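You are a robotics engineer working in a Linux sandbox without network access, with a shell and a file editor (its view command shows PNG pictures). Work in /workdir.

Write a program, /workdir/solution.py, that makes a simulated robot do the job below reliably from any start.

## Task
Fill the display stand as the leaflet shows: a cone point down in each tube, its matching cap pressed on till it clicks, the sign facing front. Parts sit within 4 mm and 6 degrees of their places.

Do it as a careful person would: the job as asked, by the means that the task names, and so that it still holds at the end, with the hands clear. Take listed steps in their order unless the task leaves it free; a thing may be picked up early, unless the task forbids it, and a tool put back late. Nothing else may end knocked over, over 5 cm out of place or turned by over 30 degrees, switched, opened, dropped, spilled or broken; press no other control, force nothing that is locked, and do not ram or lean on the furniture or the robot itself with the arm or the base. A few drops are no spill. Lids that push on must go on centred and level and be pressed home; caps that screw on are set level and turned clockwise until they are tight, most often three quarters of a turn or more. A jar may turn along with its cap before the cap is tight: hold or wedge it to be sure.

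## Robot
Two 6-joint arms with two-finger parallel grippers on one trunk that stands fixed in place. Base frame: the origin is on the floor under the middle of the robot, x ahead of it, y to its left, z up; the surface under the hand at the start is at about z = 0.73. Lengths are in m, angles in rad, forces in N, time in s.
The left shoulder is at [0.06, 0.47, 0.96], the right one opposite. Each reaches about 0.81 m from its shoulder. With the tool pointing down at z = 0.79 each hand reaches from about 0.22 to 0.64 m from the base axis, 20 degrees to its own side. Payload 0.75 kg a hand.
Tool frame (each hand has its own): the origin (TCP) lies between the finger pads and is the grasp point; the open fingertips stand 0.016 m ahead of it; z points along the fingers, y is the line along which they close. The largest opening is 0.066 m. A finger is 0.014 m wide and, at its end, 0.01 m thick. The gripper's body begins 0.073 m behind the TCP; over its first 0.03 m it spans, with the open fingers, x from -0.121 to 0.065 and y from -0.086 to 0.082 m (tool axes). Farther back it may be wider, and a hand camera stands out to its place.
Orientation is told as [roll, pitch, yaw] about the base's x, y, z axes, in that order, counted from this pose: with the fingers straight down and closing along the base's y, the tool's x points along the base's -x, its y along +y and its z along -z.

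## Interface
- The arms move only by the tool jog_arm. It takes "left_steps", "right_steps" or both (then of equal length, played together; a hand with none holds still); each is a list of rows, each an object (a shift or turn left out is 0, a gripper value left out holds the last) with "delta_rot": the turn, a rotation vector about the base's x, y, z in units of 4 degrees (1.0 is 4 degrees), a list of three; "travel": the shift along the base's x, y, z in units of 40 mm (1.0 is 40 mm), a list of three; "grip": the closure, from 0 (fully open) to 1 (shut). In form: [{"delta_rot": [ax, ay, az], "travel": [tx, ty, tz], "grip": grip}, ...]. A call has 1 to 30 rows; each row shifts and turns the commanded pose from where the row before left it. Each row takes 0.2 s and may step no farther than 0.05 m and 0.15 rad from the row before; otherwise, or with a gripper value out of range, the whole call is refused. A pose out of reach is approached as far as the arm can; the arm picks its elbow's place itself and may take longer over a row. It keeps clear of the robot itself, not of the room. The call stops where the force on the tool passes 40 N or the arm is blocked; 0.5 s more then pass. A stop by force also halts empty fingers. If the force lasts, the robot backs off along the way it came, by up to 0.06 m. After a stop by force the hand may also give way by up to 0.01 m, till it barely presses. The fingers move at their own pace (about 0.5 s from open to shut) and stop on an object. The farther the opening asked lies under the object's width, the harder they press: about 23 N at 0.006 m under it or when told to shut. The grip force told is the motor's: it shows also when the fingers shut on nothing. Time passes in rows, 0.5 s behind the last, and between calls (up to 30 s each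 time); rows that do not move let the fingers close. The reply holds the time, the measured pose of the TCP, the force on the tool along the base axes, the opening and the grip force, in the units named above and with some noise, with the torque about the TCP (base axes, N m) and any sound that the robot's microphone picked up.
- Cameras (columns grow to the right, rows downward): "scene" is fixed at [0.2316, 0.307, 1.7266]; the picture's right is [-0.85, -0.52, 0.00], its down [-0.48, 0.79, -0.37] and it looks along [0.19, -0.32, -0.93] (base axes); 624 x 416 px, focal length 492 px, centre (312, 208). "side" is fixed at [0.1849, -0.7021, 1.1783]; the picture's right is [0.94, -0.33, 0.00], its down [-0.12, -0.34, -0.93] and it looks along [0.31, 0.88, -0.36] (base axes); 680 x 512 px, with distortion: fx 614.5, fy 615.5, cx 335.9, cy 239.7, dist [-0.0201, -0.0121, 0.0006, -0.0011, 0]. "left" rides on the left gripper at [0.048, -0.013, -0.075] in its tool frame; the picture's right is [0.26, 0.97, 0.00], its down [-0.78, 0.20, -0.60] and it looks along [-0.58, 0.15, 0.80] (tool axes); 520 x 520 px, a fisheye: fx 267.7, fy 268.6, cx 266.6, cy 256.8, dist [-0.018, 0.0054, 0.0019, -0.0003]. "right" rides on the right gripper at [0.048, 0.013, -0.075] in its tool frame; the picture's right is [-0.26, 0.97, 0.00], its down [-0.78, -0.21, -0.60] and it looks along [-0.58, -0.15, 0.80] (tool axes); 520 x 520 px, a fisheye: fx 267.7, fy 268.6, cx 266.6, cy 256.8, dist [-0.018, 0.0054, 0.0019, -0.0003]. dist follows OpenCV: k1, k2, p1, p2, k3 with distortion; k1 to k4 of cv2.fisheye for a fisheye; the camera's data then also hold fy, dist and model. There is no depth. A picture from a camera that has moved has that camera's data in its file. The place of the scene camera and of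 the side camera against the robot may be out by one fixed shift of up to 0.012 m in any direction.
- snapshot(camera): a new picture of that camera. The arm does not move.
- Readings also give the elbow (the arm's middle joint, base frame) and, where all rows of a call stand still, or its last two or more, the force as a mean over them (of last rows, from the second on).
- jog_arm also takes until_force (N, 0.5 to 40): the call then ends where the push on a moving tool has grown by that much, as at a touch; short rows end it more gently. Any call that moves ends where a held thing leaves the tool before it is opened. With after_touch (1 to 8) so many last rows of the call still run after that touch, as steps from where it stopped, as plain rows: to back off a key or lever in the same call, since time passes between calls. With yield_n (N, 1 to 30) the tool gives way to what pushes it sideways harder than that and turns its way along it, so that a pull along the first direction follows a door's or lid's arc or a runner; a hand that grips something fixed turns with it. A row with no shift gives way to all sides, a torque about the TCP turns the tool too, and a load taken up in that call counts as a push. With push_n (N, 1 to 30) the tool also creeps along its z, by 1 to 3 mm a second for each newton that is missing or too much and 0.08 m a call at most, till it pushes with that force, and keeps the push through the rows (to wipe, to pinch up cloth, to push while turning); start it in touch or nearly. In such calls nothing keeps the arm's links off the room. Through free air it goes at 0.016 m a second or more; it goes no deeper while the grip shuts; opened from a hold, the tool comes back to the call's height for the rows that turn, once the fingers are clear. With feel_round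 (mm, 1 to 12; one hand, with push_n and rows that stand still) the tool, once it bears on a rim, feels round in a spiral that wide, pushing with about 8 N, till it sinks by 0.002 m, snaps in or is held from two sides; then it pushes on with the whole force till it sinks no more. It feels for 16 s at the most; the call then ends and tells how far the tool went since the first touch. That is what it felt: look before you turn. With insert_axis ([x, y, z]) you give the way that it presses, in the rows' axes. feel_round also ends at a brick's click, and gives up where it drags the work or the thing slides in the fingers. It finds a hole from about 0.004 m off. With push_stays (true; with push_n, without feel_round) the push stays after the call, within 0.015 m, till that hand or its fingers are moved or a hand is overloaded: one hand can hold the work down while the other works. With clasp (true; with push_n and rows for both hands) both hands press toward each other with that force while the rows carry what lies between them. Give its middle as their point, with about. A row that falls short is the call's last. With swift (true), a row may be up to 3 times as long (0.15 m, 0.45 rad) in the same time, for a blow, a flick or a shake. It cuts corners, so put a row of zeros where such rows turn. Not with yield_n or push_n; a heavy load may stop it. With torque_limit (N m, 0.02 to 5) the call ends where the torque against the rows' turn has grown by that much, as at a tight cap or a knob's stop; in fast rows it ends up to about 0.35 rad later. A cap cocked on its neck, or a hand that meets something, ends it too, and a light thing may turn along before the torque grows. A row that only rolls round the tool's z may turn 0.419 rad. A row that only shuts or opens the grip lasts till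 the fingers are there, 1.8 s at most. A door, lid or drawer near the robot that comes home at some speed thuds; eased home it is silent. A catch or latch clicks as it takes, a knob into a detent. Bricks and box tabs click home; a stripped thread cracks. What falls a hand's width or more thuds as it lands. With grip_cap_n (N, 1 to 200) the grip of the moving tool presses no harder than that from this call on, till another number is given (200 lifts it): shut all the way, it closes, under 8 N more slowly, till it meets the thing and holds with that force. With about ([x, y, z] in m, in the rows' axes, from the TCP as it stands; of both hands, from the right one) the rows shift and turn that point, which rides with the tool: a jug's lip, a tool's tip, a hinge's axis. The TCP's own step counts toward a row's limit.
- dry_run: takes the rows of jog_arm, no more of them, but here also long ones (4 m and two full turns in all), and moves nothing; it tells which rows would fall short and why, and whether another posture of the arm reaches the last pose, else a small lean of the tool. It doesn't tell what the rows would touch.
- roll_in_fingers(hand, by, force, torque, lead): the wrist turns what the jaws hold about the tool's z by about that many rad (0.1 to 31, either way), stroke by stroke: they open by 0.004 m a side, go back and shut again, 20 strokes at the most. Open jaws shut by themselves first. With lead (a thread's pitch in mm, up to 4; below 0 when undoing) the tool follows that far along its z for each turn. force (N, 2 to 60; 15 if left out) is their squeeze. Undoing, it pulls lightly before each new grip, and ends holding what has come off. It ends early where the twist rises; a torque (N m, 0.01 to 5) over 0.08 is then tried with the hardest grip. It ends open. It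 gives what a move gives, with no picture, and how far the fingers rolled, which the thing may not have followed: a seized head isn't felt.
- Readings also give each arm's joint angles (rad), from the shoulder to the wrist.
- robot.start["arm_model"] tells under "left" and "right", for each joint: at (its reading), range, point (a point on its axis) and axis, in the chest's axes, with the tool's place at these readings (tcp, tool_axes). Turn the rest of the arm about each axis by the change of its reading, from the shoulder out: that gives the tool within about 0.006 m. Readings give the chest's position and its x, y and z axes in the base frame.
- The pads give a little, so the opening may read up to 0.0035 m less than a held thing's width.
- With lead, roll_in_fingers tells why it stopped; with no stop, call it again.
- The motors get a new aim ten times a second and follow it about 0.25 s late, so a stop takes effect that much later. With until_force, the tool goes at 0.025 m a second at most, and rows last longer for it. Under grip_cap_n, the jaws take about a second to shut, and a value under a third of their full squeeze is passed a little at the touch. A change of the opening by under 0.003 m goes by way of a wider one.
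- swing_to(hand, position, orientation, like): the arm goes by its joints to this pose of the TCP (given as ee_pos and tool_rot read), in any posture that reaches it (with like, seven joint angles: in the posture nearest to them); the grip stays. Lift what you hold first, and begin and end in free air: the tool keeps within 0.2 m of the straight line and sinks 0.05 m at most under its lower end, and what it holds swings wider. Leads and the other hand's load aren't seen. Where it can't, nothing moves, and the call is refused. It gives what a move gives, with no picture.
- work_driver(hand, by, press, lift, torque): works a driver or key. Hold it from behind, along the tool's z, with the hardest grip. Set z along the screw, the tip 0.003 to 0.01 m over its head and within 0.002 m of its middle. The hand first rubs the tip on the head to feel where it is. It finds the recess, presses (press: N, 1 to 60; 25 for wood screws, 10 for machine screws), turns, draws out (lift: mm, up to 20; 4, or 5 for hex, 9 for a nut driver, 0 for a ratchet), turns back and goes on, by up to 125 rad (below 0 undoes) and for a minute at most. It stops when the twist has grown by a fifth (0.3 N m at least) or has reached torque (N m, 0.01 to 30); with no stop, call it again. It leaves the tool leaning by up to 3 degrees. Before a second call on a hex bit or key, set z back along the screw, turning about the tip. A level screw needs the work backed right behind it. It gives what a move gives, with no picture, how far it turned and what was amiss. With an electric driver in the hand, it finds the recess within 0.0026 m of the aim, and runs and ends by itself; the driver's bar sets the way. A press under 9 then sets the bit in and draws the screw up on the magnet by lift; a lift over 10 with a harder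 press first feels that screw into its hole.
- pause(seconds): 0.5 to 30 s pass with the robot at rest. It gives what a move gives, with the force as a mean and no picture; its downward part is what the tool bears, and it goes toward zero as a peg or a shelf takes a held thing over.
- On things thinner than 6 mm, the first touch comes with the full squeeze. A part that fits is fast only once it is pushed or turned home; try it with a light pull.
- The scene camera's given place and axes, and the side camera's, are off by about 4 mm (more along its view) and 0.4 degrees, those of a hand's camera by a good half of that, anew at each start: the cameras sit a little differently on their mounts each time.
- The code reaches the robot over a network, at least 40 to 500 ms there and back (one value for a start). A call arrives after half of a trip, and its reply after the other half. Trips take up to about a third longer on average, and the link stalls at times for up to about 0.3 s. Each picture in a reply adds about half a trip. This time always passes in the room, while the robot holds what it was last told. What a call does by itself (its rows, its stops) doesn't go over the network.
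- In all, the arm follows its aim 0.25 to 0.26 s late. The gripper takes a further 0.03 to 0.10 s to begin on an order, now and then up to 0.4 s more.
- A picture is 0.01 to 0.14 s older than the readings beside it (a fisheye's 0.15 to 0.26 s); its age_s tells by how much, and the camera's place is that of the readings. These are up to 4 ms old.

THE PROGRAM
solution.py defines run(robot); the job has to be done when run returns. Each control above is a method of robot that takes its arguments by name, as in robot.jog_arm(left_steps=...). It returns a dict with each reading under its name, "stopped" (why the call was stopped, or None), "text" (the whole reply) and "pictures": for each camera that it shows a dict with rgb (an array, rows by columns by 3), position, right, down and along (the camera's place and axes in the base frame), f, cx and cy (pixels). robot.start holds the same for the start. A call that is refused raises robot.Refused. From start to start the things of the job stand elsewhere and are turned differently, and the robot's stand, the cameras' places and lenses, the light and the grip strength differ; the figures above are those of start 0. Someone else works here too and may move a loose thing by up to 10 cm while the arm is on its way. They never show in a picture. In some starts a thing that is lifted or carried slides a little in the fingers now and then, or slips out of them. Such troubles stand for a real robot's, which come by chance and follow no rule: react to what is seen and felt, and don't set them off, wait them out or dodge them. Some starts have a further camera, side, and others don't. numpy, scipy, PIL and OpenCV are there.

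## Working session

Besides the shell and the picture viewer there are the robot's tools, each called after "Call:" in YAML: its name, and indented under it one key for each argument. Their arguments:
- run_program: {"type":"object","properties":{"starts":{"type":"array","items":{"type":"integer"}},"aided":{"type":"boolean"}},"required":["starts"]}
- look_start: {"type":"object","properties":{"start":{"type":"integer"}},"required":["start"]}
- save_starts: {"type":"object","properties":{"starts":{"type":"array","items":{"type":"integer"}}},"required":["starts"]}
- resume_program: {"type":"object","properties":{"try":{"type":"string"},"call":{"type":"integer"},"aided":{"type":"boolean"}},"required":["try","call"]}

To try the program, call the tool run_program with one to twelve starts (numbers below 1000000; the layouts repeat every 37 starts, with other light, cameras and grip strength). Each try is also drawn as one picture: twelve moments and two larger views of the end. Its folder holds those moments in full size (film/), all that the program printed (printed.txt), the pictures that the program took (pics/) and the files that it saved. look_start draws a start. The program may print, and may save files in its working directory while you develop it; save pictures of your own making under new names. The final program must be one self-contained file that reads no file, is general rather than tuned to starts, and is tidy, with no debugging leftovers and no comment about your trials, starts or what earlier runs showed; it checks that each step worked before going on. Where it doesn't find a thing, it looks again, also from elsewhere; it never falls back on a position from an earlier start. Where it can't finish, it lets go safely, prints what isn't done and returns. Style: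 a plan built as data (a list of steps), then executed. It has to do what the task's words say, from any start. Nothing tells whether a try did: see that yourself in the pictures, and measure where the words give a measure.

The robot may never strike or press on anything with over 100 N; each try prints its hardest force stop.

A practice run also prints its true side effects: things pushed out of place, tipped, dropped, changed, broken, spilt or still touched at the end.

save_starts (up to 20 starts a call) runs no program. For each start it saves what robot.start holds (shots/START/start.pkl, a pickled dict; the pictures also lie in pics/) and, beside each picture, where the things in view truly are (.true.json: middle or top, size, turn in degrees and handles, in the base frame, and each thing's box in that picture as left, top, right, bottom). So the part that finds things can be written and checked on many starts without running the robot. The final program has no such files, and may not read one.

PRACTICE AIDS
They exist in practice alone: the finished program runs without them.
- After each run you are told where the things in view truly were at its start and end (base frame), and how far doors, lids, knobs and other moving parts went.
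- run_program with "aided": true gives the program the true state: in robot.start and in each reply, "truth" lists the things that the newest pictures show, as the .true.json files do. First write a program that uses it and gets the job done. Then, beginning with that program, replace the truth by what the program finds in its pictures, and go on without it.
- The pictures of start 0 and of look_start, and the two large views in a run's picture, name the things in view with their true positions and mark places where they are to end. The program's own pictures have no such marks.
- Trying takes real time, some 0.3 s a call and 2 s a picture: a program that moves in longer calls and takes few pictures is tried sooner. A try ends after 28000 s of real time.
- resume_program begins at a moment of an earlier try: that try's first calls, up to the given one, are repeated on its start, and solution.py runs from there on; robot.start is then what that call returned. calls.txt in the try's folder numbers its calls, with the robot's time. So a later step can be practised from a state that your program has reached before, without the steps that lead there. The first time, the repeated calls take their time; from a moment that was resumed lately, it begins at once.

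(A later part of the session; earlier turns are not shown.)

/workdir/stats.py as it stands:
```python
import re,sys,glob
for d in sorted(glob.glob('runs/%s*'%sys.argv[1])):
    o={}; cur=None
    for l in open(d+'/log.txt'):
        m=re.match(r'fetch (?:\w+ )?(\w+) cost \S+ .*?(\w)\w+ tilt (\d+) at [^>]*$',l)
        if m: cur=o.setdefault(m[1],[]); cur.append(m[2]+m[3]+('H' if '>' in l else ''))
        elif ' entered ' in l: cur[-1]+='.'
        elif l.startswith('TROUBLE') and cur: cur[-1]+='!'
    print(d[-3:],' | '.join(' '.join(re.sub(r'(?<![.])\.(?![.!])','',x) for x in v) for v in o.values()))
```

Call:
run_program:
  starts: [134,152,132,159,163,164,165,167,170,172,173,171]

```text
start 134: the program ran to its end; ended at 998 s after 408 calls; force stops 0; side effects: display cap on the floor; picture: runs/022_start134/film.png
truly, at the start (base frame, m): display stand middle [0.558, -0.013, 0.758], turned -87.0 degrees; clear tube middle [0.619, 0.212, 0.795], turned -76.0 degrees; brown cone middle [0.573, -0.152, 0.792], turned -85.0 degrees; clear tube middle [0.63, 0.167, 0.795], turned -76.0 degrees; white cone middle [0.483, -0.16, 0.792], turned -85.0 degrees; clear tube middle [0.642, 0.123, 0.795], turned -76.0 degrees; pink cone middle [0.528, -0.156, 0.792], turned -85.0 degrees; clear tube middle [0.663, 0.223, 0.795], turned -76.0 degrees; brown cone middle [0.576, -0.19, 0.792], turned -85.0 degrees; clear tube middle [0.675, 0.179, 0.795], turned -76.0 degrees; white cone middle [0.486, -0.198, 0.792], turned -85.0 degrees; clear tube middle [0.686, 0.134, 0.795], turned -76.0 degrees; pink cone middle [0.531, -0.194, 0.792], turned -85.0 degrees; sign middle [0.555, -0.302, 0.757], turned -54.0 degrees; brown cap middle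 [0.504, 0.12, 0.738], turned -122.0 degrees; white cap middle [0.622, 0.308, 0.738], turned -101.0 degrees
truly, at the end (base frame, m): display stand middle [0.557, -0.012, 0.758], turned -86.0 degrees; clear tube middle [0.548, -0.059, 0.797], turned -50.0 degrees; brown cone middle [0.59, 0.034, 0.817], turned -122.0 degrees; clear tube middle [0.545, -0.013, 0.797], turned -74.0 degrees; white cone middle [0.544, -0.014, 0.796], turned -2.0 degrees; clear tube middle [0.593, -0.01, 0.817], turned -39.0 degrees; pink cone middle [0.595, -0.057, 0.817], turned -14.0 degrees; clear tube middle [0.542, 0.032, 0.797], turned -85.0 degrees; brown cone middle [0.541, 0.034, 0.797], turned -119.0 degrees; clear tube middle [0.596, -0.056, 0.817], turned -159.0 degrees; white cone middle [0.593, -0.009, 0.816], turned 21.0 degrees; clear tube middle [0.591, 0.036, 0.817], turned -122.0 degrees; pink cone middle [0.547, -0.06, 0.796], turned -137.0 degrees; sign middle [0.555, -0.302, 0.757], turned -54.0 degrees; brown cap middle [0.542, 0.032, 0.853], turned -88.0 degrees; white cap middle [0.545, -0.013, 0.853], turned -89.0 degrees
press a pink cap on tube 6: the pink cap is not where it was
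press a pink cap on tube 6: not found: pink cap
press a pink cap on tube 6: not found: pink cap
press a pink cap on tube 6: not found: pink cap
press a pink cap on tube 6: not found: pink cap
not done: press a pink cap on tube 6; press a white cap on tube 5; press a brown cap on tube 4; tell the sign's front; stand the sign in its slot

start 152: the program ran to its end; ended at 303 s after 148 calls; force stops 0; side effects: none; picture: runs/022_start152/film.png
truly, at the start (base frame, m): display stand middle [0.418, -0.018, 0.758], turned -71.0 degrees; clear tube middle [0.535, 0.223, 0.795], turned -101.0 degrees; brown cone middle [0.54, -0.17, 0.792], turned -89.0 degrees; clear tube middle [0.527, 0.178, 0.795], turned -101.0 degrees; white cone middle [0.45, -0.173, 0.792], turned -89.0 degrees; clear tube middle [0.518, 0.132, 0.795], turned -101.0 degrees; pink cone middle [0.495, -0.171, 0.792], turned -89.0 degrees; clear tube middle [0.581, 0.214, 0.795], turned -101.0 degrees; brown cone middle [0.541, -0.208, 0.792], turned -89.0 degrees; clear tube middle [0.572, 0.169, 0.795], turned -101.0 degrees; white cone middle [0.451, -0.211, 0.792], turned -89.0 degrees; clear tube middle [0.563, 0.124, 0.795], turned -101.0 degrees; pink cone middle [0.496, -0.209, 0.792], turned -89.0 degrees; sign middle [0.356, -0.216, 0.757], turned -116.0 degrees; brown cap middle [0.446, 0.113, 0.738], turned -70.0 degrees; white cap middle [0.45, 0.287, 0.738], turned -97.0 degrees
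truly, at the end (base frame, m): display stand middle [0.418, -0.018, 0.758], turned -71.0 degrees; clear tube middle [0.422, -0.065, 0.797], turned -96.0 degrees; brown cone middle [0.54, -0.17, 0.792], turned -89.0 degrees; clear tube middle [0.407, -0.021, 0.797], turned -107.0 degrees; white cone middle [0.45, -0.173, 0.792], turned -89.0 degrees; clear tube middle [0.393, 0.021, 0.797], turned -120.0 degrees; pink cone middle [0.495, -0.171, 0.792], turned -89.0 degrees; clear tube middle [0.467, -0.051, 0.817], turned -96.0 degrees; brown cone middle [0.541, -0.208, 0.792], turned -89.0 degrees; clear tube middle [0.453, -0.007, 0.817], turned -107.0 degrees; white cone middle [0.451, -0.211, 0.792], turned -89.0 degrees; clear tube middle [0.439, 0.037, 0.817], turned -120.0 degrees; pink cone middle [0.496, -0.209, 0.792], turned -89.0 degrees; sign middle [0.356, -0.216, 0.757], turned -116.0 degrees; brown cap middle [0.446, 0.113, 0.738], turned -70.0 degrees; white cap middle [0.45, 0.287, 0.738], turned -97.0 degrees
tell the cones' colours: the cones' colours can't be told
tell the cones' colours: the cones' colours can't be told
tell the cones' colours: the cones' colours can't be told
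tell the cones' colours: the cones' colours can't be told
tell the cones' colours: the cones' colours can't be told
not done: tell the cones' colours; put a brown cone in tube 1; put a white cone in tube 2; put a pink cone in tube 3; put a brown cone in tube 4; put a white cone in tube 5; put a pink cone in tube 6; press a pink cap on tube 3; press a white cap on tube 2; press a brown cap on tube 1; press a pink cap on tube 6; press a white cap on tube 5; press a brown cap on tube 4; tell the sign's front; stand the sign in its slot

start 132: the program ran to its end; ended at 789 s after 370 calls; force stops 0; side effects: none; picture: runs/022_start132/film.png
truly, at the start (base frame, m): display stand middle [0.504, 0.03, 0.758], turned 89.0 degrees; clear tube middle [0.564, 0.294, 0.795], turned -104.0 degrees; brown cone middle [0.411, -0.151, 0.792], turned -111.0 degrees; clear tube middle [0.553, 0.25, 0.795], turned -104.0 degrees; white cone middle [0.327, -0.119, 0.792], turned -111.0 degrees; clear tube middle [0.542, 0.205, 0.795], turned -104.0 degrees; pink cone middle [0.369, -0.135, 0.792], turned -111.0 degrees; clear tube middle [0.609, 0.283, 0.795], turned -104.0 degrees; brown cone middle [0.397, -0.187, 0.792], turned -111.0 degrees; clear tube middle [0.598, 0.239, 0.795], turned -104.0 degrees; white cone middle [0.313, -0.154, 0.792], turned -111.0 degrees; clear tube middle [0.587, 0.194, 0.795], turned -104.0 degrees; pink cone middle [0.355, -0.17, 0.792], turned -111.0 degrees; sign middle [0.523, -0.241, 0.757], turned -108.0 degrees; brown cap middle [0.327, 0.173, 0.738], turned -128.0 degrees; white cap middle [0.467, 0.229, 0.738], turned -98.0 degrees
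truly, at the end (base frame, m): display stand middle [0.501, 0.03, 0.758], turned 91.0 degrees; clear tube middle [0.465, 0.076, 0.816], turned -139.0 degrees; brown cone middle [0.465, -0.017, 0.816], turned -128.0 degrees; clear tube middle [0.513, 0.076, 0.797], turned -175.0 degrees; white cone middle [0.514, 0.031, 0.796], turned -88.0 degrees; clear tube middle [0.514, -0.015, 0.797], turned -161.0 degrees; pink cone middle [0.514, 0.077, 0.797], turned -82.0 degrees; clear tube middle [0.465, 0.03, 0.816], turned -138.0 degrees; brown cone middle [0.516, -0.015, 0.797], turned -135.0 degrees; clear tube middle [0.466, -0.016, 0.816], turned -161.0 degrees; white cone middle [0.464, 0.031, 0.817], turned -77.0 degrees; clear tube middle [0.513, 0.03, 0.797], turned -148.0 degrees; pink cone middle [0.464, 0.077, 0.817], turned -157.0 degrees; sign middle [0.549, 0.032, 0.757], turned 91.0 degrees; brown cap middle [0.466, -0.016, 0.873], turned 156.0 degrees; white cap middle [0.513, 0.03, 0.853], turned -162.0 degrees
done

start 159: the program ran to its end; ended at 837 s after 415 calls; force stops 0; side effects: none; picture: runs/022_start159/film.png
truly, at the start (base frame, m): display stand middle [0.345, 0.0, 0.758], turned -89.0 degrees; clear tube middle [0.463, 0.281, 0.795], turned -101.0 degrees; brown cone middle [0.489, -0.143, 0.792], turned -100.0 degrees; clear tube middle [0.454, 0.236, 0.795], turned -101.0 degrees; white cone middle [0.401, -0.127, 0.792], turned -100.0 degrees; clear tube middle [0.446, 0.191, 0.795], turned -101.0 degrees; pink cone middle [0.445, -0.135, 0.792], turned -100.0 degrees; clear tube middle [0.508, 0.273, 0.795], turned -101.0 degrees; brown cone middle [0.482, -0.18, 0.792], turned -100.0 degrees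; clear tube middle [0.499, 0.227, 0.795], turned -101.0 degrees; white cone middle [0.394, -0.164, 0.792], turned -100.0 degrees; clear tube middle [0.491, 0.182, 0.795], turned -101.0 degrees; pink cone middle [0.438, -0.172, 0.792], turned -100.0 degrees; sign middle [0.259, -0.211, 0.757], turned -58.0 degrees; brown cap middle [0.211, 0.083, 0.738], turned 59.0 degrees; white cap middle [0.257, 0.154, 0.738], turned -53.0 degrees
truly, at the end (base frame, m): display stand middle [0.345, 0.0, 0.758], turned -89.0 degrees; clear tube middle [0.334, -0.047, 0.797], turned -114.0 degrees; brown cone middle [0.379, 0.047, 0.816], turned -63.0 degrees; clear tube middle [0.333, 0.0, 0.797], turned -114.0 degrees; white cone middle [0.378, 0.001, 0.817], turned -91.0 degrees; clear tube middle [0.332, 0.046, 0.797], turned -113.0 degrees; pink cone middle [0.38, -0.045, 0.817], turned -91.0 degrees; clear tube middle [0.382, -0.045, 0.816], turned -101.0 degrees; brown cone middle [0.331, 0.048, 0.797], turned -62.0 degrees; clear tube middle [0.381, 0.001, 0.816], turned -101.0 degrees; white cone middle [0.333, 0.002, 0.797], turned -87.0 degrees; clear tube middle [0.38, 0.047, 0.816], turned -125.0 degrees; pink cone middle [0.333, -0.047, 0.797], turned -85.0 degrees; sign middle [0.297, -0.002, 0.757], turned -89.0 degrees; brown cap middle [0.38, 0.047, 0.873], turned -175.0 degrees; white cap middle [0.333, 0.0, 0.853], turned -70.0 degrees
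done

start 163: the program ran to its end; ended at 747 s after 390 calls; force stops 0; side effects: none; picture: runs/022_start163/film.png
truly, at the start (base frame, m): display stand middle [0.461, 0.043, 0.758], turned 163.0 degrees; clear tube middle [0.59, 0.34, 0.795], turned -103.0 degrees; brown cone middle [0.592, -0.103, 0.792], turned -82.0 degrees; clear tube middle [0.58, 0.295, 0.795], turned -103.0 degrees; white cone middle [0.503, -0.116, 0.792], turned -82.0 degrees; clear tube middle [0.57, 0.25, 0.795], turned -103.0 degrees; pink cone middle [0.547, -0.109, 0.792], turned -82.0 degrees; clear tube middle [0.635, 0.33, 0.795], turned -103.0 degrees; brown cone middle [0.597, -0.141, 0.792], turned -82.0 degrees; clear tube middle [0.625, 0.285, 0.795], turned -103.0 degrees; white cone middle [0.508, -0.153, 0.792], turned -82.0 degrees; clear tube middle [0.615, 0.24, 0.795], turned -103.0 degrees; pink cone middle [0.553, -0.147, 0.792], turned -82.0 degrees; sign middle [0.382, -0.182, 0.757], turned -55.0 degrees; brown cap middle [0.39, 0.165, 0.738], turned -88.0 degrees; white cap middle [0.468, 0.366, 0.738], turned -76.0 degrees
truly, at the end (base frame, m): display stand middle [0.461, 0.043, 0.758], turned 163.0 degrees; clear tube middle [0.509, 0.041, 0.797], turned -103.0 degrees; brown cone middle [0.494, -0.007, 0.817], turned -60.0 degrees; clear tube middle [0.464, 0.053, 0.797], turned -89.0 degrees; white cone middle [0.45, 0.009, 0.816], turned -101.0 degrees; clear tube middle [0.42, 0.067, 0.797], turned -124.0 degrees; pink cone middle [0.405, 0.022, 0.817], turned -67.0 degrees; clear tube middle [0.495, -0.005, 0.816], turned -113.0 degrees; brown cone middle [0.507, 0.04, 0.797], turned -105.0 degrees; clear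 tube middle [0.451, 0.009, 0.816], turned -112.0 degrees; white cone middle [0.464, 0.053, 0.797], turned -117.0 degrees; clear tube middle [0.407, 0.022, 0.816], turned -136.0 degrees; pink cone middle [0.418, 0.067, 0.797], turned -87.0 degrees; sign middle [0.474, 0.089, 0.757], turned 163.0 degrees; brown cap middle [0.495, -0.005, 0.873], turned -154.0 degrees; white cap middle [0.464, 0.051, 0.853], turned -165.0 degrees
done

start 164: the program ran to its end; ended at 740 s after 364 calls; force stops 0; side effects: none; picture: runs/022_start164/film.png
truly, at the start (base frame, m): display stand middle [0.323, 0.041, 0.758], turned -30.0 degrees; clear tube middle [0.482, 0.336, 0.795], turned -104.0 degrees; brown cone middle [0.409, -0.098, 0.792], turned -80.0 degrees; clear tube middle [0.471, 0.291, 0.795], turned -104.0 degrees; white cone middle [0.321, -0.113, 0.792], turned -80.0 degrees; clear tube middle [0.46, 0.246, 0.795], turned -104.0 degrees; pink cone middle [0.365, -0.106, 0.792], turned -80.0 degrees; clear tube middle [0.527, 0.325, 0.795], turned -104.0 degrees; brown cone middle [0.416, -0.136, 0.792], turned -80.0 degrees; clear tube middle [0.516, 0.28, 0.795], turned -104.0 degrees; white cone middle [0.327, -0.151, 0.792], turned -80.0 degrees; clear tube middle [0.505, 0.235, 0.795], turned -104.0 degrees; pink cone middle [0.371, -0.143, 0.792], turned -80.0 degrees; sign middle [0.452, -0.284, 0.757], turned -118.0 degrees; brown cap middle [0.324, 0.17, 0.738], turned -109.0 degrees; white cap middle [0.381, 0.347, 0.738], turned -102.0 degrees
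truly, at the end (base frame, m): display stand middle [0.323, 0.041, 0.758], turned -30.0 degrees; clear tube middle [0.357, 0.007, 0.797], turned -100.0 degrees; brown cone middle [0.301, 0.093, 0.817], turned -51.0 degrees; clear tube middle [0.317, 0.03, 0.797], turned -101.0 degrees; white cone middle [0.316, 0.029, 0.797], turned -73.0 degrees; clear tube middle [0.277, 0.052, 0.797], turned -138.0 degrees; pink cone middle [0.38, 0.05, 0.816], turned -105.0 degrees; clear tube middle [0.381, 0.049, 0.816], turned -101.0 degrees; brown cone middle [0.278, 0.054, 0.797], turned -84.0 degrees; clear tube middle [0.341, 0.072, 0.816], turned -102.0 degrees; white cone middle [0.343, 0.071, 0.816], turned -102.0 degrees; clear tube middle [0.302, 0.094, 0.816], turned -129.0 degrees; pink cone middle [0.355, 0.006, 0.797], turned -69.0 degrees; sign middle [0.298, -0.001, 0.757], turned -30.0 degrees; brown cap middle [0.302, 0.094, 0.873], turned 161.0 degrees; white cap middle [0.317, 0.03, 0.853], turned -144.0 degrees
done

start 165: the program ran to its end; ended at 768 s after 411 calls; force stops 0; side effects: none; picture: runs/022_start165/film.png
truly, at the start (base frame, m): display stand middle [0.406, 0.082, 0.758], turned 13.0 degrees; clear tube middle [0.559, 0.324, 0.795], turned -92.0 degrees; brown cone middle [0.516, -0.084, 0.792], turned -94.0 degrees; clear tube middle [0.558, 0.278, 0.795], turned -92.0 degrees; white cone middle [0.426, -0.079, 0.792], turned -94.0 degrees; clear tube middle [0.556, 0.233, 0.795], turned -92.0 degrees; pink cone middle [0.471, -0.081, 0.792], turned -94.0 degrees; clear tube middle [0.605, 0.323, 0.795], turned -92.0 degrees; brown cone middle [0.513, -0.122, 0.792], turned -94.0 degrees; clear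 tube middle [0.604, 0.277, 0.795], turned -92.0 degrees; white cone middle [0.424, -0.116, 0.792], turned -94.0 degrees; clear tube middle [0.602, 0.231, 0.795], turned -92.0 degrees; pink cone middle [0.469, -0.119, 0.792], turned -94.0 degrees; sign middle [0.418, -0.251, 0.757], turned -84.0 degrees; brown cap middle [0.349, 0.192, 0.738], turned -74.0 degrees; white cap middle [0.417, 0.359, 0.738], turned -88.0 degrees
truly, at the end (base frame, m): display stand middle [0.404, 0.084, 0.758], turned 12.0 degrees; clear tube middle [0.452, 0.082, 0.797], turned -95.0 degrees; brown cone middle [0.35, 0.111, 0.817], turned -94.0 degrees; clear tube middle [0.407, 0.073, 0.797], turned -83.0 degrees; white cone middle [0.405, 0.072, 0.796], turned -119.0 degrees; clear tube middle [0.361, 0.063, 0.797], turned -109.0 degrees; pink cone middle [0.441, 0.129, 0.816], turned -53.0 degrees; clear tube middle [0.442, 0.129, 0.816], turned -83.0 degrees; brown cone middle [0.36, 0.062, 0.797], turned -80.0 degrees; clear tube middle [0.397, 0.12, 0.816], turned -94.0 degrees; white cone middle [0.395, 0.119, 0.817], turned 13.0 degrees; clear tube middle [0.352, 0.11, 0.816], turned -86.0 degrees; pink cone middle [0.451, 0.083, 0.797], turned -122.0 degrees; sign middle [0.415, 0.037, 0.757], turned 12.0 degrees; brown cap middle [0.352, 0.11, 0.873], turned 167.0 degrees; white cap middle [0.407, 0.073, 0.853], turned -112.0 degrees
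stand a tube in hole 4: the tube catches on the rim
done

start 167: the program ran to its end; ended at 808 s after 367 calls; force stops 0; side effects: none; picture: runs/022_start167/film.png
truly, at the start (base frame, m): display stand middle [0.474, 0.05, 0.758], turned 23.0 degrees; clear tube middle [0.598, 0.323, 0.795], turned -121.0 degrees; brown cone middle [0.576, -0.117, 0.792], turned -88.0 degrees; clear tube middle [0.574, 0.283, 0.795], turned -121.0 degrees; white cone middle [0.486, -0.12, 0.792], turned -88.0 degrees; clear tube middle [0.55, 0.244, 0.795], turned -121.0 degrees; pink cone middle [0.531, -0.119, 0.792], turned -88.0 degrees; clear tube middle [0.637, 0.299, 0.795], turned -121.0 degrees; brown cone middle [0.577, -0.155, 0.792], turned -88.0 degrees; clear tube middle [0.613, 0.26, 0.795], turned -121.0 degrees; white cone middle [0.488, -0.158, 0.792], turned -88.0 degrees; clear tube middle [0.59, 0.22, 0.795], turned -121.0 degrees; pink cone middle [0.533, -0.157, 0.792], turned -88.0 degrees; sign middle [0.545, -0.3, 0.757], turned -108.0 degrees; brown cap middle [0.348, 0.213, 0.738], turned 114.0 degrees; white cap middle [0.402, 0.204, 0.738], turned -102.0 degrees
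truly, at the end (base frame, m): display stand middle [0.474, 0.05, 0.758], turned 23.0 degrees; clear tube middle [0.437, 0.022, 0.797], turned -158.0 degrees; brown cone middle [0.418, 0.067, 0.817], turned -84.0 degrees; clear tube middle [0.479, 0.039, 0.797], turned 178.0 degrees; white cone middle [0.478, 0.04, 0.797], turned -135.0 degrees; clear tube middle [0.521, 0.058, 0.797], turned -173.0 degrees; pink cone middle [0.504, 0.102, 0.817], turned -19.0 degrees; clear tube middle [0.417, 0.065, 0.816], turned -155.0 degrees; brown cone middle [0.437, 0.023, 0.796], turned -103.0 degrees; clear tube middle [0.46, 0.083, 0.816], turned 178.0 degrees; white cone middle [0.458, 0.083, 0.817], turned -111.0 degrees; clear tube middle [0.503, 0.101, 0.816], turned -170.0 degrees; pink cone middle [0.522, 0.059, 0.797], turned -136.0 degrees; sign middle [0.492, 0.005, 0.757], turned 23.0 degrees; brown cap middle [0.417, 0.065, 0.873], turned 138.0 degrees; white cap middle [0.479, 0.039, 0.853], turned -55.0 degrees
done

start 170: the program ran to its end; ended at 768 s after 414 calls; force stops 0; side effects: none; picture: runs/022_start170/film.png
truly, at the start (base frame, m): display stand middle [0.308, -0.02, 0.758], turned 102.0 degrees; clear tube middle [0.502, 0.271, 0.795], turned -90.0 degrees; brown cone middle [0.467, -0.149, 0.792], turned -89.0 degrees; clear tube middle [0.502, 0.225, 0.795], turned -90.0 degrees; white cone middle [0.377, -0.15, 0.792], turned -89.0 degrees; clear tube middle [0.503, 0.179, 0.795], turned -90.0 degrees; pink cone middle [0.422, -0.149, 0.792], turned -89.0 degrees; clear tube middle [0.548, 0.271, 0.795], turned -90.0 degrees; brown cone middle [0.468, -0.187, 0.792], turned -89.0 degrees; clear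 tube middle [0.548, 0.225, 0.795], turned -90.0 degrees; white cone middle [0.378, -0.188, 0.792], turned -89.0 degrees; clear tube middle [0.549, 0.179, 0.795], turned -90.0 degrees; pink cone middle [0.423, -0.187, 0.792], turned -89.0 degrees; sign middle [0.468, -0.324, 0.757], turned -99.0 degrees; brown cap middle [0.417, 0.152, 0.738], turned -125.0 degrees; white cap middle [0.291, 0.174, 0.738], turned -60.0 degrees
truly, at the end (base frame, m): display stand middle [0.307, -0.02, 0.758], turned 102.0 degrees; clear tube middle [0.329, -0.063, 0.797], turned -115.0 degrees; brown cone middle [0.347, 0.128, 0.735], turned 160.0 degrees; clear tube middle [0.319, -0.017, 0.797], turned -112.0 degrees; white cone middle [0.318, -0.017, 0.797], turned -87.0 degrees; clear tube middle [0.31, 0.027, 0.797], turned -126.0 degrees; pink cone middle [0.261, 0.017, 0.816], turned -68.0 degrees; clear tube middle [0.282, -0.072, 0.816], turned -115.0 degrees; brown cone middle [0.328, -0.062, 0.796], turned -85.0 degrees; clear tube middle [0.272, -0.028, 0.816], turned -113.0 degrees; white cone middle [0.27, -0.027, 0.816], turned -67.0 degrees; clear tube middle [0.263, 0.017, 0.816], turned -128.0 degrees; pink cone middle [0.31, 0.027, 0.796], turned -66.0 degrees; sign middle [0.355, -0.011, 0.757], turned 102.0 degrees; brown cap middle [0.329, -0.063, 0.853], turned -143.0 degrees; white cap middle [0.319, -0.017, 0.853], turned -43.0 degrees
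put a brown cone in tube 4: the cone has missed its tube
press a white cap on tube 5: the white cap is not where it was
done

start 172: the program ran to its end; ended at 715 s after 375 calls; force stops 0; side effects: none; picture: runs/022_start172/film.png
truly, at the start (base frame, m): display stand middle [0.392, -0.016, 0.758], turned -115.0 degrees; clear tube middle [0.563, 0.161, 0.795], turned -110.0 degrees; brown cone middle [0.429, -0.156, 0.792], turned -87.0 degrees; clear tube middle [0.547, 0.118, 0.795], turned -110.0 degrees; white cone middle [0.339, -0.161, 0.792], turned -87.0 degrees; clear tube middle [0.531, 0.075, 0.795], turned -110.0 degrees; pink cone middle [0.384, -0.158, 0.792], turned -87.0 degrees; clear tube middle [0.606, 0.145, 0.795], turned -110.0 degrees; brown cone middle [0.43, -0.194, 0.792], turned -87.0 degrees; clear tube middle [0.59, 0.102, 0.795], turned -110.0 degrees; white cone middle [0.34, -0.199, 0.792], turned -87.0 degrees; clear tube middle [0.574, 0.059, 0.795], turned -110.0 degrees; pink cone middle [0.385, -0.196, 0.792], turned -87.0 degrees; sign middle [0.575, -0.186, 0.757], turned -86.0 degrees; brown cap middle [0.32, 0.206, 0.738], turned -84.0 degrees; white cap middle [0.338, 0.15, 0.738], turned -118.0 degrees
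truly, at the end (base frame, m): display stand middle [0.391, -0.016, 0.758], turned -115.0 degrees; clear tube middle [0.362, -0.052, 0.797], turned -115.0 degrees; brown cone middle [0.4, 0.032, 0.796], turned -113.0 degrees; clear tube middle [0.381, -0.01, 0.797], turned -104.0 degrees; white cone middle [0.381, -0.009, 0.797], turned -92.0 degrees; clear tube middle [0.401, 0.031, 0.797], turned -140.0 degrees; pink cone middle [0.362, -0.051, 0.796], turned -91.0 degrees; clear tube middle [0.405, -0.073, 0.816], turned -127.0 degrees; brown cone middle [0.442, 0.012, 0.816], turned -34.0 degrees; clear tube middle [0.425, -0.031, 0.816], turned -139.0 degrees; white cone middle [0.425, -0.031, 0.816], turned -91.0 degrees; clear tube middle [0.443, 0.011, 0.816], turned -152.0 degrees; pink cone middle [0.405, -0.071, 0.817], turned -79.0 degrees; sign middle [0.348, 0.005, 0.757], turned -115.0 degrees; brown cap middle [0.443, 0.011, 0.873], turned -20.0 degrees; white cap middle [0.381, -0.01, 0.853], turned -148.0 degrees
done

start 173: the program ran to its end; ended at 891 s after 378 calls; force stops 0; side effects: none; picture: runs/022_start173/film.png
truly, at the start (base frame, m): display stand middle [0.401, 0.091, 0.758], turned -94.0 degrees; clear tube middle [0.515, 0.241, 0.795], turned -89.0 degrees; brown cone middle [0.544, -0.111, 0.792], turned -82.0 degrees; clear tube middle [0.516, 0.195, 0.795], turned -89.0 degrees; white cone middle [0.454, -0.123, 0.792], turned -82.0 degrees; clear tube middle [0.517, 0.149, 0.795], turned -89.0 degrees; pink cone middle [0.499, -0.117, 0.792], turned -82.0 degrees; clear tube middle [0.561, 0.242, 0.795], turned -89.0 degrees; brown cone middle [0.549, -0.149, 0.792], turned -82.0 degrees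; clear tube middle [0.562, 0.196, 0.795], turned -89.0 degrees; white cone middle [0.46, -0.161, 0.792], turned -82.0 degrees; clear tube middle [0.563, 0.15, 0.795], turned -89.0 degrees; pink cone middle [0.504, -0.155, 0.792], turned -82.0 degrees; sign middle [0.481, -0.274, 0.757], turned -68.0 degrees; brown cap middle [0.315, 0.232, 0.738], turned -53.0 degrees; white cap middle [0.531, 0.343, 0.738], turned -82.0 degrees
truly, at the end (base frame, m): display stand middle [0.401, 0.091, 0.758], turned -94.0 degrees; clear tube middle [0.386, 0.046, 0.797], turned -93.0 degrees; brown cone middle [0.44, 0.136, 0.817], turned -118.0 degrees; clear tube middle [0.388, 0.091, 0.797], turned -91.0 degrees; white cone middle [0.436, 0.091, 0.817], turned -119.0 degrees; clear tube middle [0.392, 0.137, 0.797], turned -106.0 degrees; pink cone middle [0.435, 0.043, 0.816], turned -94.0 degrees; clear tube middle [0.434, 0.043, 0.816], turned -94.0 degrees; brown cone middle [0.391, 0.139, 0.797], turned -117.0 degrees; clear tube middle [0.437, 0.089, 0.816], turned -94.0 degrees; white cone middle [0.387, 0.093, 0.797], turned -92.0 degrees; clear tube middle [0.44, 0.135, 0.816], turned -106.0 degrees; pink cone middle [0.386, 0.046, 0.796], turned -70.0 degrees; sign middle [0.352, 0.094, 0.757], turned -94.0 degrees; brown cap middle [0.392, 0.137, 0.853], turned -76.0 degrees; white cap middle [0.388, 0.091, 0.853], turned -115.0 degrees
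done

start 171: the program ran to its end; ended at 296 s after 118 calls; force stops 0; side effects: display tube on the floor; picture: runs/022_start171/film.png
truly, at the start (base frame, m): display stand middle [0.558, -0.013, 0.758], turned -87.0 degrees; clear tube middle [0.619, 0.212, 0.795], turned -76.0 degrees; brown cone middle [0.573, -0.152, 0.792], turned -85.0 degrees; clear tube middle [0.63, 0.167, 0.795], turned -76.0 degrees; white cone middle [0.483, -0.16, 0.792], turned -85.0 degrees; clear tube middle [0.642, 0.123, 0.795], turned -76.0 degrees; pink cone middle [0.528, -0.156, 0.792], turned -85.0 degrees; clear tube middle [0.663, 0.223, 0.795], turned -76.0 degrees; brown cone middle [0.576, -0.19, 0.792], turned -85.0 degrees; clear tube middle [0.675, 0.179, 0.795], turned -76.0 degrees; white cone middle [0.486, -0.198, 0.792], turned -85.0 degrees; clear tube middle [0.686, 0.134, 0.795], turned -76.0 degrees; pink cone middle [0.531, -0.194, 0.792], turned -85.0 degrees; sign middle [0.555, -0.302, 0.757], turned -54.0 degrees; brown cap middle [0.504, 0.12, 0.738], turned -122.0 degrees; white cap middle [0.622, 0.308, 0.738], turned -101.0 degrees
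truly, at the end (base frame, m): display stand middle [0.558, -0.013, 0.758], turned -87.0 degrees; clear tube middle [0.549, -0.06, 0.797], turned -64.0 degrees; brown cone middle [0.573, -0.152, 0.792], turned -85.0 degrees; clear tube middle [0.546, -0.013, 0.797], turned -75.0 degrees; white cone middle [0.483, -0.16, 0.792], turned -85.0 degrees; clear tube middle [0.642, 0.123, 0.795], turned -75.0 degrees; pink cone middle [0.528, -0.156, 0.792], turned -85.0 degrees; clear tube middle [0.543, 0.033, 0.797], turned -87.0 degrees; brown cone middle [0.576, -0.19, 0.792], turned -85.0 degrees; clear tube middle [0.265, 0.036, 0.01], turned -147.0 degrees; white cone middle [0.486, -0.198, 0.792], turned -85.0 degrees; clear tube middle [0.686, 0.134, 0.795], turned -75.0 degrees; pink cone middle [0.531, -0.194, 0.792], turned -85.0 degrees; sign middle [0.555, -0.302, 0.757], turned -54.0 degrees; brown cap middle [0.504, 0.12, 0.738], turned -122.0 degrees; white cap middle [0.622, 0.308, 0.738], turned -101.0 degrees
stand a tube in hole 6: the tube is not seen in the other hand
stand a tube in hole 6: the tube is not seen in the other hand
stand a tube in hole 6: the tube is not seen in the other hand
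stand a tube in hole 6: the tube is not seen in the other hand
stand a tube in hole 6: the tube is not seen in the other hand
not done: stand a tube in hole 6; stand a tube in hole 5; stand a tube in hole 4; tell the cones' colours; put a brown cone in tube 1; put a white cone in tube 2; put a pink cone in tube 3; put a brown cone in tube 4; put a white cone in tube 5; put a pink cone in tube 6; press a pink cap on tube 3; press a white cap on tube 2; press a brown cap on tube 1; press a pink cap on tube 6; press a white cap on tube 5; press a brown cap on tube 4; tell the sign's front; stand the sign in its slot
```

```bash
cd /workdir; python stats.py 022; grep -n -A45 "== put a brown cone in tube 4" runs/022_start170/log.txt | cut -c1-170 | head -110
```

```text
132 l35 l30 l20 l30 l25 l15 | l40 l30 r35 r45 l40 r25 | l30 l20 l15 l20 l10 l5 | l55H
134 l50 l40 l35 r40H l55 l50.... | r45 r40 r35 r60 r50 r45 | l45 l35 l25.. r35H!!!!!
152 l35 l25 l20 l40 l30 l30.!!!!!
159 l20 l10 l15 l25 l20 l15 | r20 r10 r10 r25 r15 r10 | l10... l0..... l0..... l15..... l15 l15..... | r50
163 l30 l20 l15.. l30.. l30 l25 | r45 r40 r35 r35 r30 r25 | l20 l10 l0 l25 l15... l5.. | l0H
164 l15.. l10 l15 l10 l10 l15.... | r20 r15 r15 r25 r25 r25 | l0.. l0 l0 l0 l0 l0 | r0
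165 l15 l10... l15 l15.. l20.. l20.......! l31 | r45 r35 r30 l40 r45 r35 | l5.. l0... l0 l0 l0 l0..... | r0
167 l30 l25 l20 l25 l25 l25 | r45 r35 r30 r50 r40 r35 | l20 l15 l10..... l10 l5 l0 | r5
170 l25 l15... l15 l20.. l15 l20.. | r15 r10 r10 r10 r10 r10.! r17 | l15..... l5... l0 l25 l0! l0..... l0 | r25
171 l50 l40 l35 r40H! r40H! r40H! r40H! r40H!
172 l25 l25 l25.... l35 l35 l35 | r25 r15 r10 r25 r15 r10 | l15 l5 l5 l25 l20 l15 | r25
173 l15 l15... l15 l15 l20 l20 | r45 r35 r25 r50 r45 r35 | l0 l0 l0 l5 l0... l0 | r25
475:== put a brown cone in tube 4 (t406)
476-fetch cone cost 0.05 right tilt 10 at [-0.  0. 99.] (t406)
477-   move r t410 miss 1.1 0.1 0.5 w27.7
478-  look 68 right
479-    cone rack 1.00(1.00)/72 s1.5 x 3.8 8.7 -0.0 -0.0 -0.0 10.2
480-    sign holder 0.86(0.87)/44 s1.5 x -6.1 -22.9 0.0 -0.0 -0.0 10.7
481-    cone 0.96(0.97)/56 s1.4 x 0.0 0.2 -0.2 -10.7 -7.9 -0.0
482-   move r t412 miss -1.4 -1.2 -2.1 w27.7
483-  look 69 right
484-    cone rack 1.00(1.00)/69 s1.7 x 3.2 8.8 -0.0 -0.0 -0.0 10.2
485-    stand 0.81(0.91)/79 s2.2 x -7.5 -2.8 0.0 -0.0 0.0 27.1
486-    sign holder 0.87(0.89)/39 s1.8 x -6.2 -22.9 0.0 -0.0 -0.0 10.9
487-    cone 0.98(0.98)/56 s1.5 x 0.1 0.2 -0.4 -12.8 -12.2 -0.0
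488-   move r t415 miss 0.3 -0.6 0.8 w27.7
489-   jaws 11.4 F 7.1
490-   move r t421 miss 1.3 -0.7 0.3 w11.4
491-   move r t424 miss -0.6 0.5 1.1 w11.4
492-  look 70 right
493-    stand 0.87(0.93)/186 s2.8 x -7.9 -2.8 0.0 -0.0 0.0 28.7
494-    cone 0.82(0.82)/57 s2.5 x 1.0 -0.4 1.4 -6.6 -11.4 -0.0
495-    tube 0.85(0.89)/60 s3.0 x 0.6 -0.3 0.9 3.1 2.7 -0.0
496-   move r t426 miss 0.0 0.2 0.3 w11.4
497-  look 71 right
498-    stand 0.90(0.91)/178 s1.5 x -7.9 -2.8 0.0 -0.0 0.0 28.3
499-    cone 0.88(0.88)/56 s0.5 x 1.0 -0.4 1.5 -7.3 -12.4 -0.0
500-    tube 0.90(0.93)/60 s1.4 x 0.8 -0.2 1.1 2.6 2.9 -0.0
501-   move r t429 miss 1.5 1.1 5.2 T w12.8
502-cone entered [ 1.7  2.2 71.2] mouth 81.0 inside 66.0 aside [ 0. -0.  0.] slant [-0.21 -0.28  0.  ] (t429)
503-  look 72 right
504-    stand 0.89(0.94)/177 s3.5 x -8.1 -2.9 0.0 -0.0 0.0 28.7
505-    cone 0.35(0.35)/60 s0.5 x 0.9 -0.4 1.6 -7.3 -12.1 -0.0
506-    SWUNG [ 14.   2.  -2. -21. 136.   5.] cone 0.87(0.91)/60 s3.8 x -1.4 0.2 -0.6 21.3 36.0 -0.0
507-    tube 0.37(0.38)/60 s0.3 x 0.9 -0.2 1.2 2.6 3.7 -0.0
508-seen [-6.9 -9.  70.8] (t429)
509-TROUBLE the cone has missed its tube (t429)
510-   move r t431 miss 0.4 -0.4 -0.2 w12.3
511-fetch cone cost 0.01 right tilt 17 at [-1.  0. 96.] (t431)
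512-   move r t433 miss 0.2 0.0 0.2 w12.3
513-  look 73 right
514-    stand 0.86(0.85)/183 s2.4 x -8.2 -3.0 0.0 -0.0 0.0 28.7
515-    cone 0.52(0.54)/58 s1.2 x -1.6 0.1 -0.5 22.3 36.5 -0.0
516-    SWUNG [ -3.  -1.   1.  10. -34.  -3.] cone 0.78(0.82)/59 s2.1 x 0.1 -0.4 0.1 -10.5 -33.6 -0.0
517-    SWUNG [ -3.  -1.   1.  10. -37.  -4.] cone 0.81(0.85)/59 s2.5 x -0.1 -0.3 0.1 -10.9 62.6 0.0
518-    tube 0.87(0.90)/60 s3.1 x 1.1 -0.1 1.4 1.8 4.2 -0.0
519-   move r t435 miss -0.0 0.1 -0.6 w12.3
520-  look 74 right
```

```bash
cd /workdir; grep -n -A75 "== stand a tube in hole 6" runs/022_start171/log.txt | cut -c1-170 | head -100; cat multi.py show.py | head -60
```

```text
155:== stand a tube in hole 6 (t145)
156-fetch tube cost 4.03 left tilt 60 at [-0. -0. 53.] > right tilt 40 at [  0.   0. 103.] (t145)
157-   move l t153 miss 0.3 -0.3 0.9 w32.8
158-   move l t156 miss 1.3 1.5 1.6 w32.8
159-  look 19 left
160-    tube rack 0.91(0.91)/22 s0.5 x 6.4 6.8 -0.0 0.0 0.0 3.5
161-    tube 0.65(0.63)/54 s1.3 x 0.1 0.1 0.1 1.5 2.9 -0.0
162-   move l t159 miss -0.1 -0.7 0.5 w32.8
163-  look 20 left
164-    tube rack 0.82(0.88)/76 s2.7 x 5.8 6.3 -0.0 0.0 0.0 2.9
165-    stand 0.63(0.77)/191 s3.0 x 4.2 6.9 0.0 0.0 -0.0 -28.1
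166-    tube 0.59(0.59)/46 s1.3 x 0.5 -0.1 0.1 2.9 7.2 -0.0
167-   move l t162 miss 1.7 -0.1 1.8 w32.8
168-   move l t163 miss 0.1 0.2 -0.7 w32.8
169-   jaws 17.8 F 19.9
170-   move l t168 miss -0.6 -0.8 0.4 w17.8
171-  look 21 left
172-    tube rack 0.95(0.95)/22 s3.5 x 6.6 7.4 -0.0 0.0 0.0 6.2
173-    tube 0.43(0.45)/65 s1.1 x 0.6 -0.1 0.4 5.6 6.0 -0.0
174-   move l t174 miss 0.2 0.7 -1.0 w17.8
175-  look 22 left
176-    tube 0.55(0.59)/64 s1.0 x 0.6 0.0 -0.2 4.9 -13.2 0.0
177-   move r t180 miss 0.9 -0.1 -1.8 w66.0
178-  look 23 right
179-    tube 0.47(0.49)/34 s1.1 x -0.1 0.1 0.1 1.7 -0.1 -0.0
180-   jaws 33.0 F 0.0
181-   move r t186 miss -0.0 0.9 -1.4 w33.0
182-TROUBLE the tube is not seen in the other hand (t186)
183-fetch tube cost 2.46 left tilt 60 at [-0.  0. 51.] > right tilt 40 at [  0.   0. 103.] (t186)
184-  look 24 left
185-    tube 0.55(0.60)/58 s1.0 x 0.7 0.0 -0.4 3.0 -4.0 0.0
186-   move r t193 miss 1.3 -0.3 1.6 w33.0
187-   move l t194 miss 0.2 0.6 -0.7 w17.7
188-  look 25 left
189-    tube 0.56(0.60)/64 s1.0 x 0.7 0.0 -0.1 3.8 -12.4 0.0
190-   move r t201 miss -1.4 -0.2 0.2 w66.0
191-  look 26 right
192-    tube 0.53(0.59)/34 s2.0 x -0.0 0.1 0.1 2.7 -6.7 -0.0
193-   move r t206 miss 0.2 -0.2 -1.6 w33.0
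194-  look 27 right
195-    tube 0.59(0.60)/34 s2.7 x -0.8 0.2 0.2 4.4 10.1 -0.0
196-   jaws 33.0 F 0.1
197-   move r t210 miss 1.2 -0.2 -1.6 w33.0
198-TROUBLE the tube is not seen in the other hand (t210)
199-fetch tube cost 2.44 left tilt 60 at [-0. -0. 51.] > right tilt 40 at [  0.   0. 103.] (t210)
200-  look 28 left
201-    tube 0.57(0.63)/49 s1.3 x 0.9 0.1 -0.6 2.6 -7.0 -0.0
202-   move r t217 miss 1.6 -0.1 1.4 w33.0
203-   move l t218 miss -0.0 0.2 -1.7 w17.7
204-  look 29 left
205-    tube 0.44(0.47)/63 s0.9 x 0.7 0.1 -0.1 4.1 -11.8 -0.0
206-   move r t225 miss 0.1 0.6 1.0 w66.1
207-  look 30 right
208-    tube 0.29(0.29)/35 s0.8 x -0.1 0.1 0.1 3.1 -9.2 -0.0
209-   jaws 33.0 F 0.1
210-   move r t230 miss -0.3 -0.6 -0.5 w33.0
211-TROUBLE the tube is not seen in the other hand (t230)
212-fetch tube cost 2.44 left tilt 60 at [-0. -0. 51.] > right tilt 40 at [  0.   0. 103.] (t230)
213-  look 31 left
214-    tube 0.58(0.62)/57 s1.2 x 0.8 0.1 -0.5 2.1 -8.7 -0.0
215-   move r t236 miss -0.4 -1.4 1.6 w33.0
216-   move l t238 miss -1.6 -0.2 2.8 w17.7
217-  look 32 left
218-    tube 0.56(0.60)/64 s0.9 x 0.7 0.0 0.1 2.8 -13.4 -0.0
219-   move r t244 miss -1.8 0.3 -2.0 w65.9
220-  look 33 right
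221-    tube 0.37(0.43)/35 s0.9 x -0.0 0.1 0.0 3.4 -12.7 0.0
222-   jaws 32.9 F 0.1
223-   move r t249 miss -0.5 0.7 -1.4 w32.9
224-TROUBLE the tube is not seen in the other hand (t249)
225-fetch tube cost 2.44 left tilt 60 at [-0. -0. 51.] > right tilt 40 at [  0.   0. 103.] (t249)
226-  look 34 left
227-    tube 0.55(0.59)/60 s0.9 x 0.6 0.0 -0.0 2.1 -14.0 -0.0
228-   move r t256 miss 0.5 -0.4 0.5 w32.9
229-   move l t257 miss -0.4 -0.1 0.4 w17.7
230-  look 35 left
import sys
from exp import *
import tracer
def frame(run,n,name,half=70,scale=3,gam=.8,which=None,fit=True):
    Lg=[e for e in tracer.read(glob.glob(f'runs/{run}')[0]) if e['kind'] in('look','room')]
    W,V=tracer.view(Lg[n]); C=V.camera()
    bs=[b for b in W.bodies if b.name==name]
    h=W.hands[Lg[n]['side']].pose()[:3,3]
    b=min(bs,key=lambda b:np.linalg.norm(b.top-h)-1*isinstance(b.parent,Hand)) if which is None else bs[which]
    tr=builtins.trace; builtins.trace=lambda *a,**k:None
    s=W.sight(V,b)
    px=V.picture.pixels(s.outline[:,0]) if len(s.hits) else V.picture.project(C,b.foot[None])
    c=(px.min(0)+px.max(0))/2; x0,y0=np.clip(c-half,0,520-2*half).astype(int)
    im=draw(V.picture,pts=np.zeros((0,2)),scale=scale,box=(x0,y0,x0+2*half,y0+2*half),gam=gam)
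    for p,hit in zip(px,s.hits): cv2.circle(im,tuple(int(v) for v in (p-[x0,y0]+.5)*scale),1,(0,255,0) if hit else (0,0,255),-1)
    cv2.putText(im,'%s:%d'%(run[-3:],n),(5,20),0,.6,(0,255,255),2); return im
import builtins
if __name__=='__main__':
    kw=eval('dict(%s)'%(sys.argv[2] if len(sys.argv)>2 else '')); cols=kw.pop('cols',4)
    mont([frame(*a,**kw) for a in eval(sys.argv[1])],'v/m.png',cols)
import sys
from exp import *
import tracer
def show(run,ns,box=(0,0,520,520),scale=1,cols=3,over=None,gam=.8):
    Lg=[e for e in tracer.read(glob.glob(f'runs/{run}')[0]) if e['kind'] in('look','room')]; ims=[]
    for n in ns:
        W,V=tracer.view(Lg[n]); pts=np.zeros((0,2))
        if over:
            C=V.camera()
            for b in W.bodies:
                if b.name in over:
                    T=b.pose(); o=b.shape.outline(apply(inv(T),C[:3,3])); pts=np.r_[pts,V.picture.project(C,apply(T,o[:,0]))]
        im=draw(V.picture,pts=pts,scale=scale,box=box,gam=gam); cv2.putText(im,str(n),(5,20),0,.7,(0,255,255),2); ims.append(im)
    mont(ims,'v/m.png',cols)
if __name__=='__main__':
    a=sys.argv; show(a[1],eval(a[2]),**eval('dict(%s)'%(a[3] if len(a)>3 else '')))
```

```bash
cd /workdir; sed -n 520,560p runs/022_start170/log.txt | cut -c1-170; python show.py '022*170' "[71,72,73,74,75,76]" "over=['cone','tube'],box=(130,60,410,400),scale=2"
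```

```text
  look 74 right
    stand 0.85(0.88)/181 s3.5 x -8.3 -2.9 0.0 -0.0 0.0 28.8
    cone 0.73(0.76)/59 s0.6 x -0.2 -0.3 0.1 -10.7 61.9 0.0
    tube 0.87(0.90)/60 s2.2 x 1.3 -0.0 1.5 1.4 4.4 -0.0
   move r t439 miss 1.6 0.3 2.1 T w12.3
cone entered [ 1.9  0.8 68.1] mouth 81.0 inside 66.0 aside [ 0. -0.  0.] slant [-0.24 -0.31  0.  ] (t439)
  look 75 right
    stand 0.89(0.86)/170 s2.4 x -8.4 -3.0 0.0 -0.0 0.0 28.8
    cone 0.54(0.56)/59 s1.2 x -0.1 -0.3 0.1 -11.9 63.0 0.0
    SWUNG [ 8.  0. -3. -1. 91. -0.] cone 0.78(0.82)/60 s2.5 x -0.4 -0.0 0.6 0.9 90.7 -0.0
    tube 0.50(0.53)/60 s0.8 x 1.2 -0.1 1.5 0.9 5.2 -0.0
seen [-3.5 -7.4 68.5] (t439)
   move r t442 miss 2.6 2.6 7.9 T w10.1
down [3.2 4.2 7.9] (t442)
   jaws 27.9 F 0.0
   heard thud stopped None
   move r t445 miss 0.3 0.2 -0.3 w27.9
  look 76 right
    stand 0.83(0.85)/186 s1.0 x -8.8 -3.3 0.0 -0.0 0.0 28.9
    cone 0.58(0.55)/57 s1.5 x 0.1 1.0 -0.1 9.8 -33.2 -0.0
== press a brown cap on tube 1 (t445)
fetch brown cap cost 1.02 left tilt 15 at [ 0. -0. 13.] (t445)
   move r t451 miss -0.8 -0.2 1.2 w27.9
   move l t456 miss 1.8 0.6 -1.0 w38.2
  look 77 left
    tube rack 0.97(0.99)/216 s1.9 x 4.3 13.9 -0.0 0.0 0.0 3.2
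    brown cap 0.88(0.89)/40 s2.8 x 21.4 -7.1 0.0 0.0 0.0 0.0
   move l t459 miss -0.7 0.3 0.6 w38.2
  look 78 left
    stand 0.96(0.96)/26 s0.9 x -9.0 -3.7 0.0 -0.0 0.0 27.7
    tube rack 0.73(0.85)/79 s1.0 x 3.3 13.7 -0.0 0.0 0.0 2.0
    brown cap 0.95(0.96)/40 s2.9 x 21.1 -6.6 -0.0 -0.0 0.0 0.0
   move l t461 miss -1.6 0.2 -0.5 w38.2
   move l t462 miss 1.3 0.2 0.5 w38.2
   jaws 23.0 F 33.3
   move l t467 miss 0.3 -1.1 -1.1 w23.0
   move l t470 miss -1.4 -0.4 -0.5 w23.0
  look 79 left
    stand 0.97(0.98)/116 s0.9 x -8.7 -3.2 0.0 -0.0 0.0 28.3
    brown cap 1.00(1.00)/27 s1.3 x -0.2 0.1 1.2 0.4 -2.3 -0.0
    tube 0.98(0.99)/58 s1.3 x 0.5 -0.3 0.5 2.8 4.7 -0.0
```

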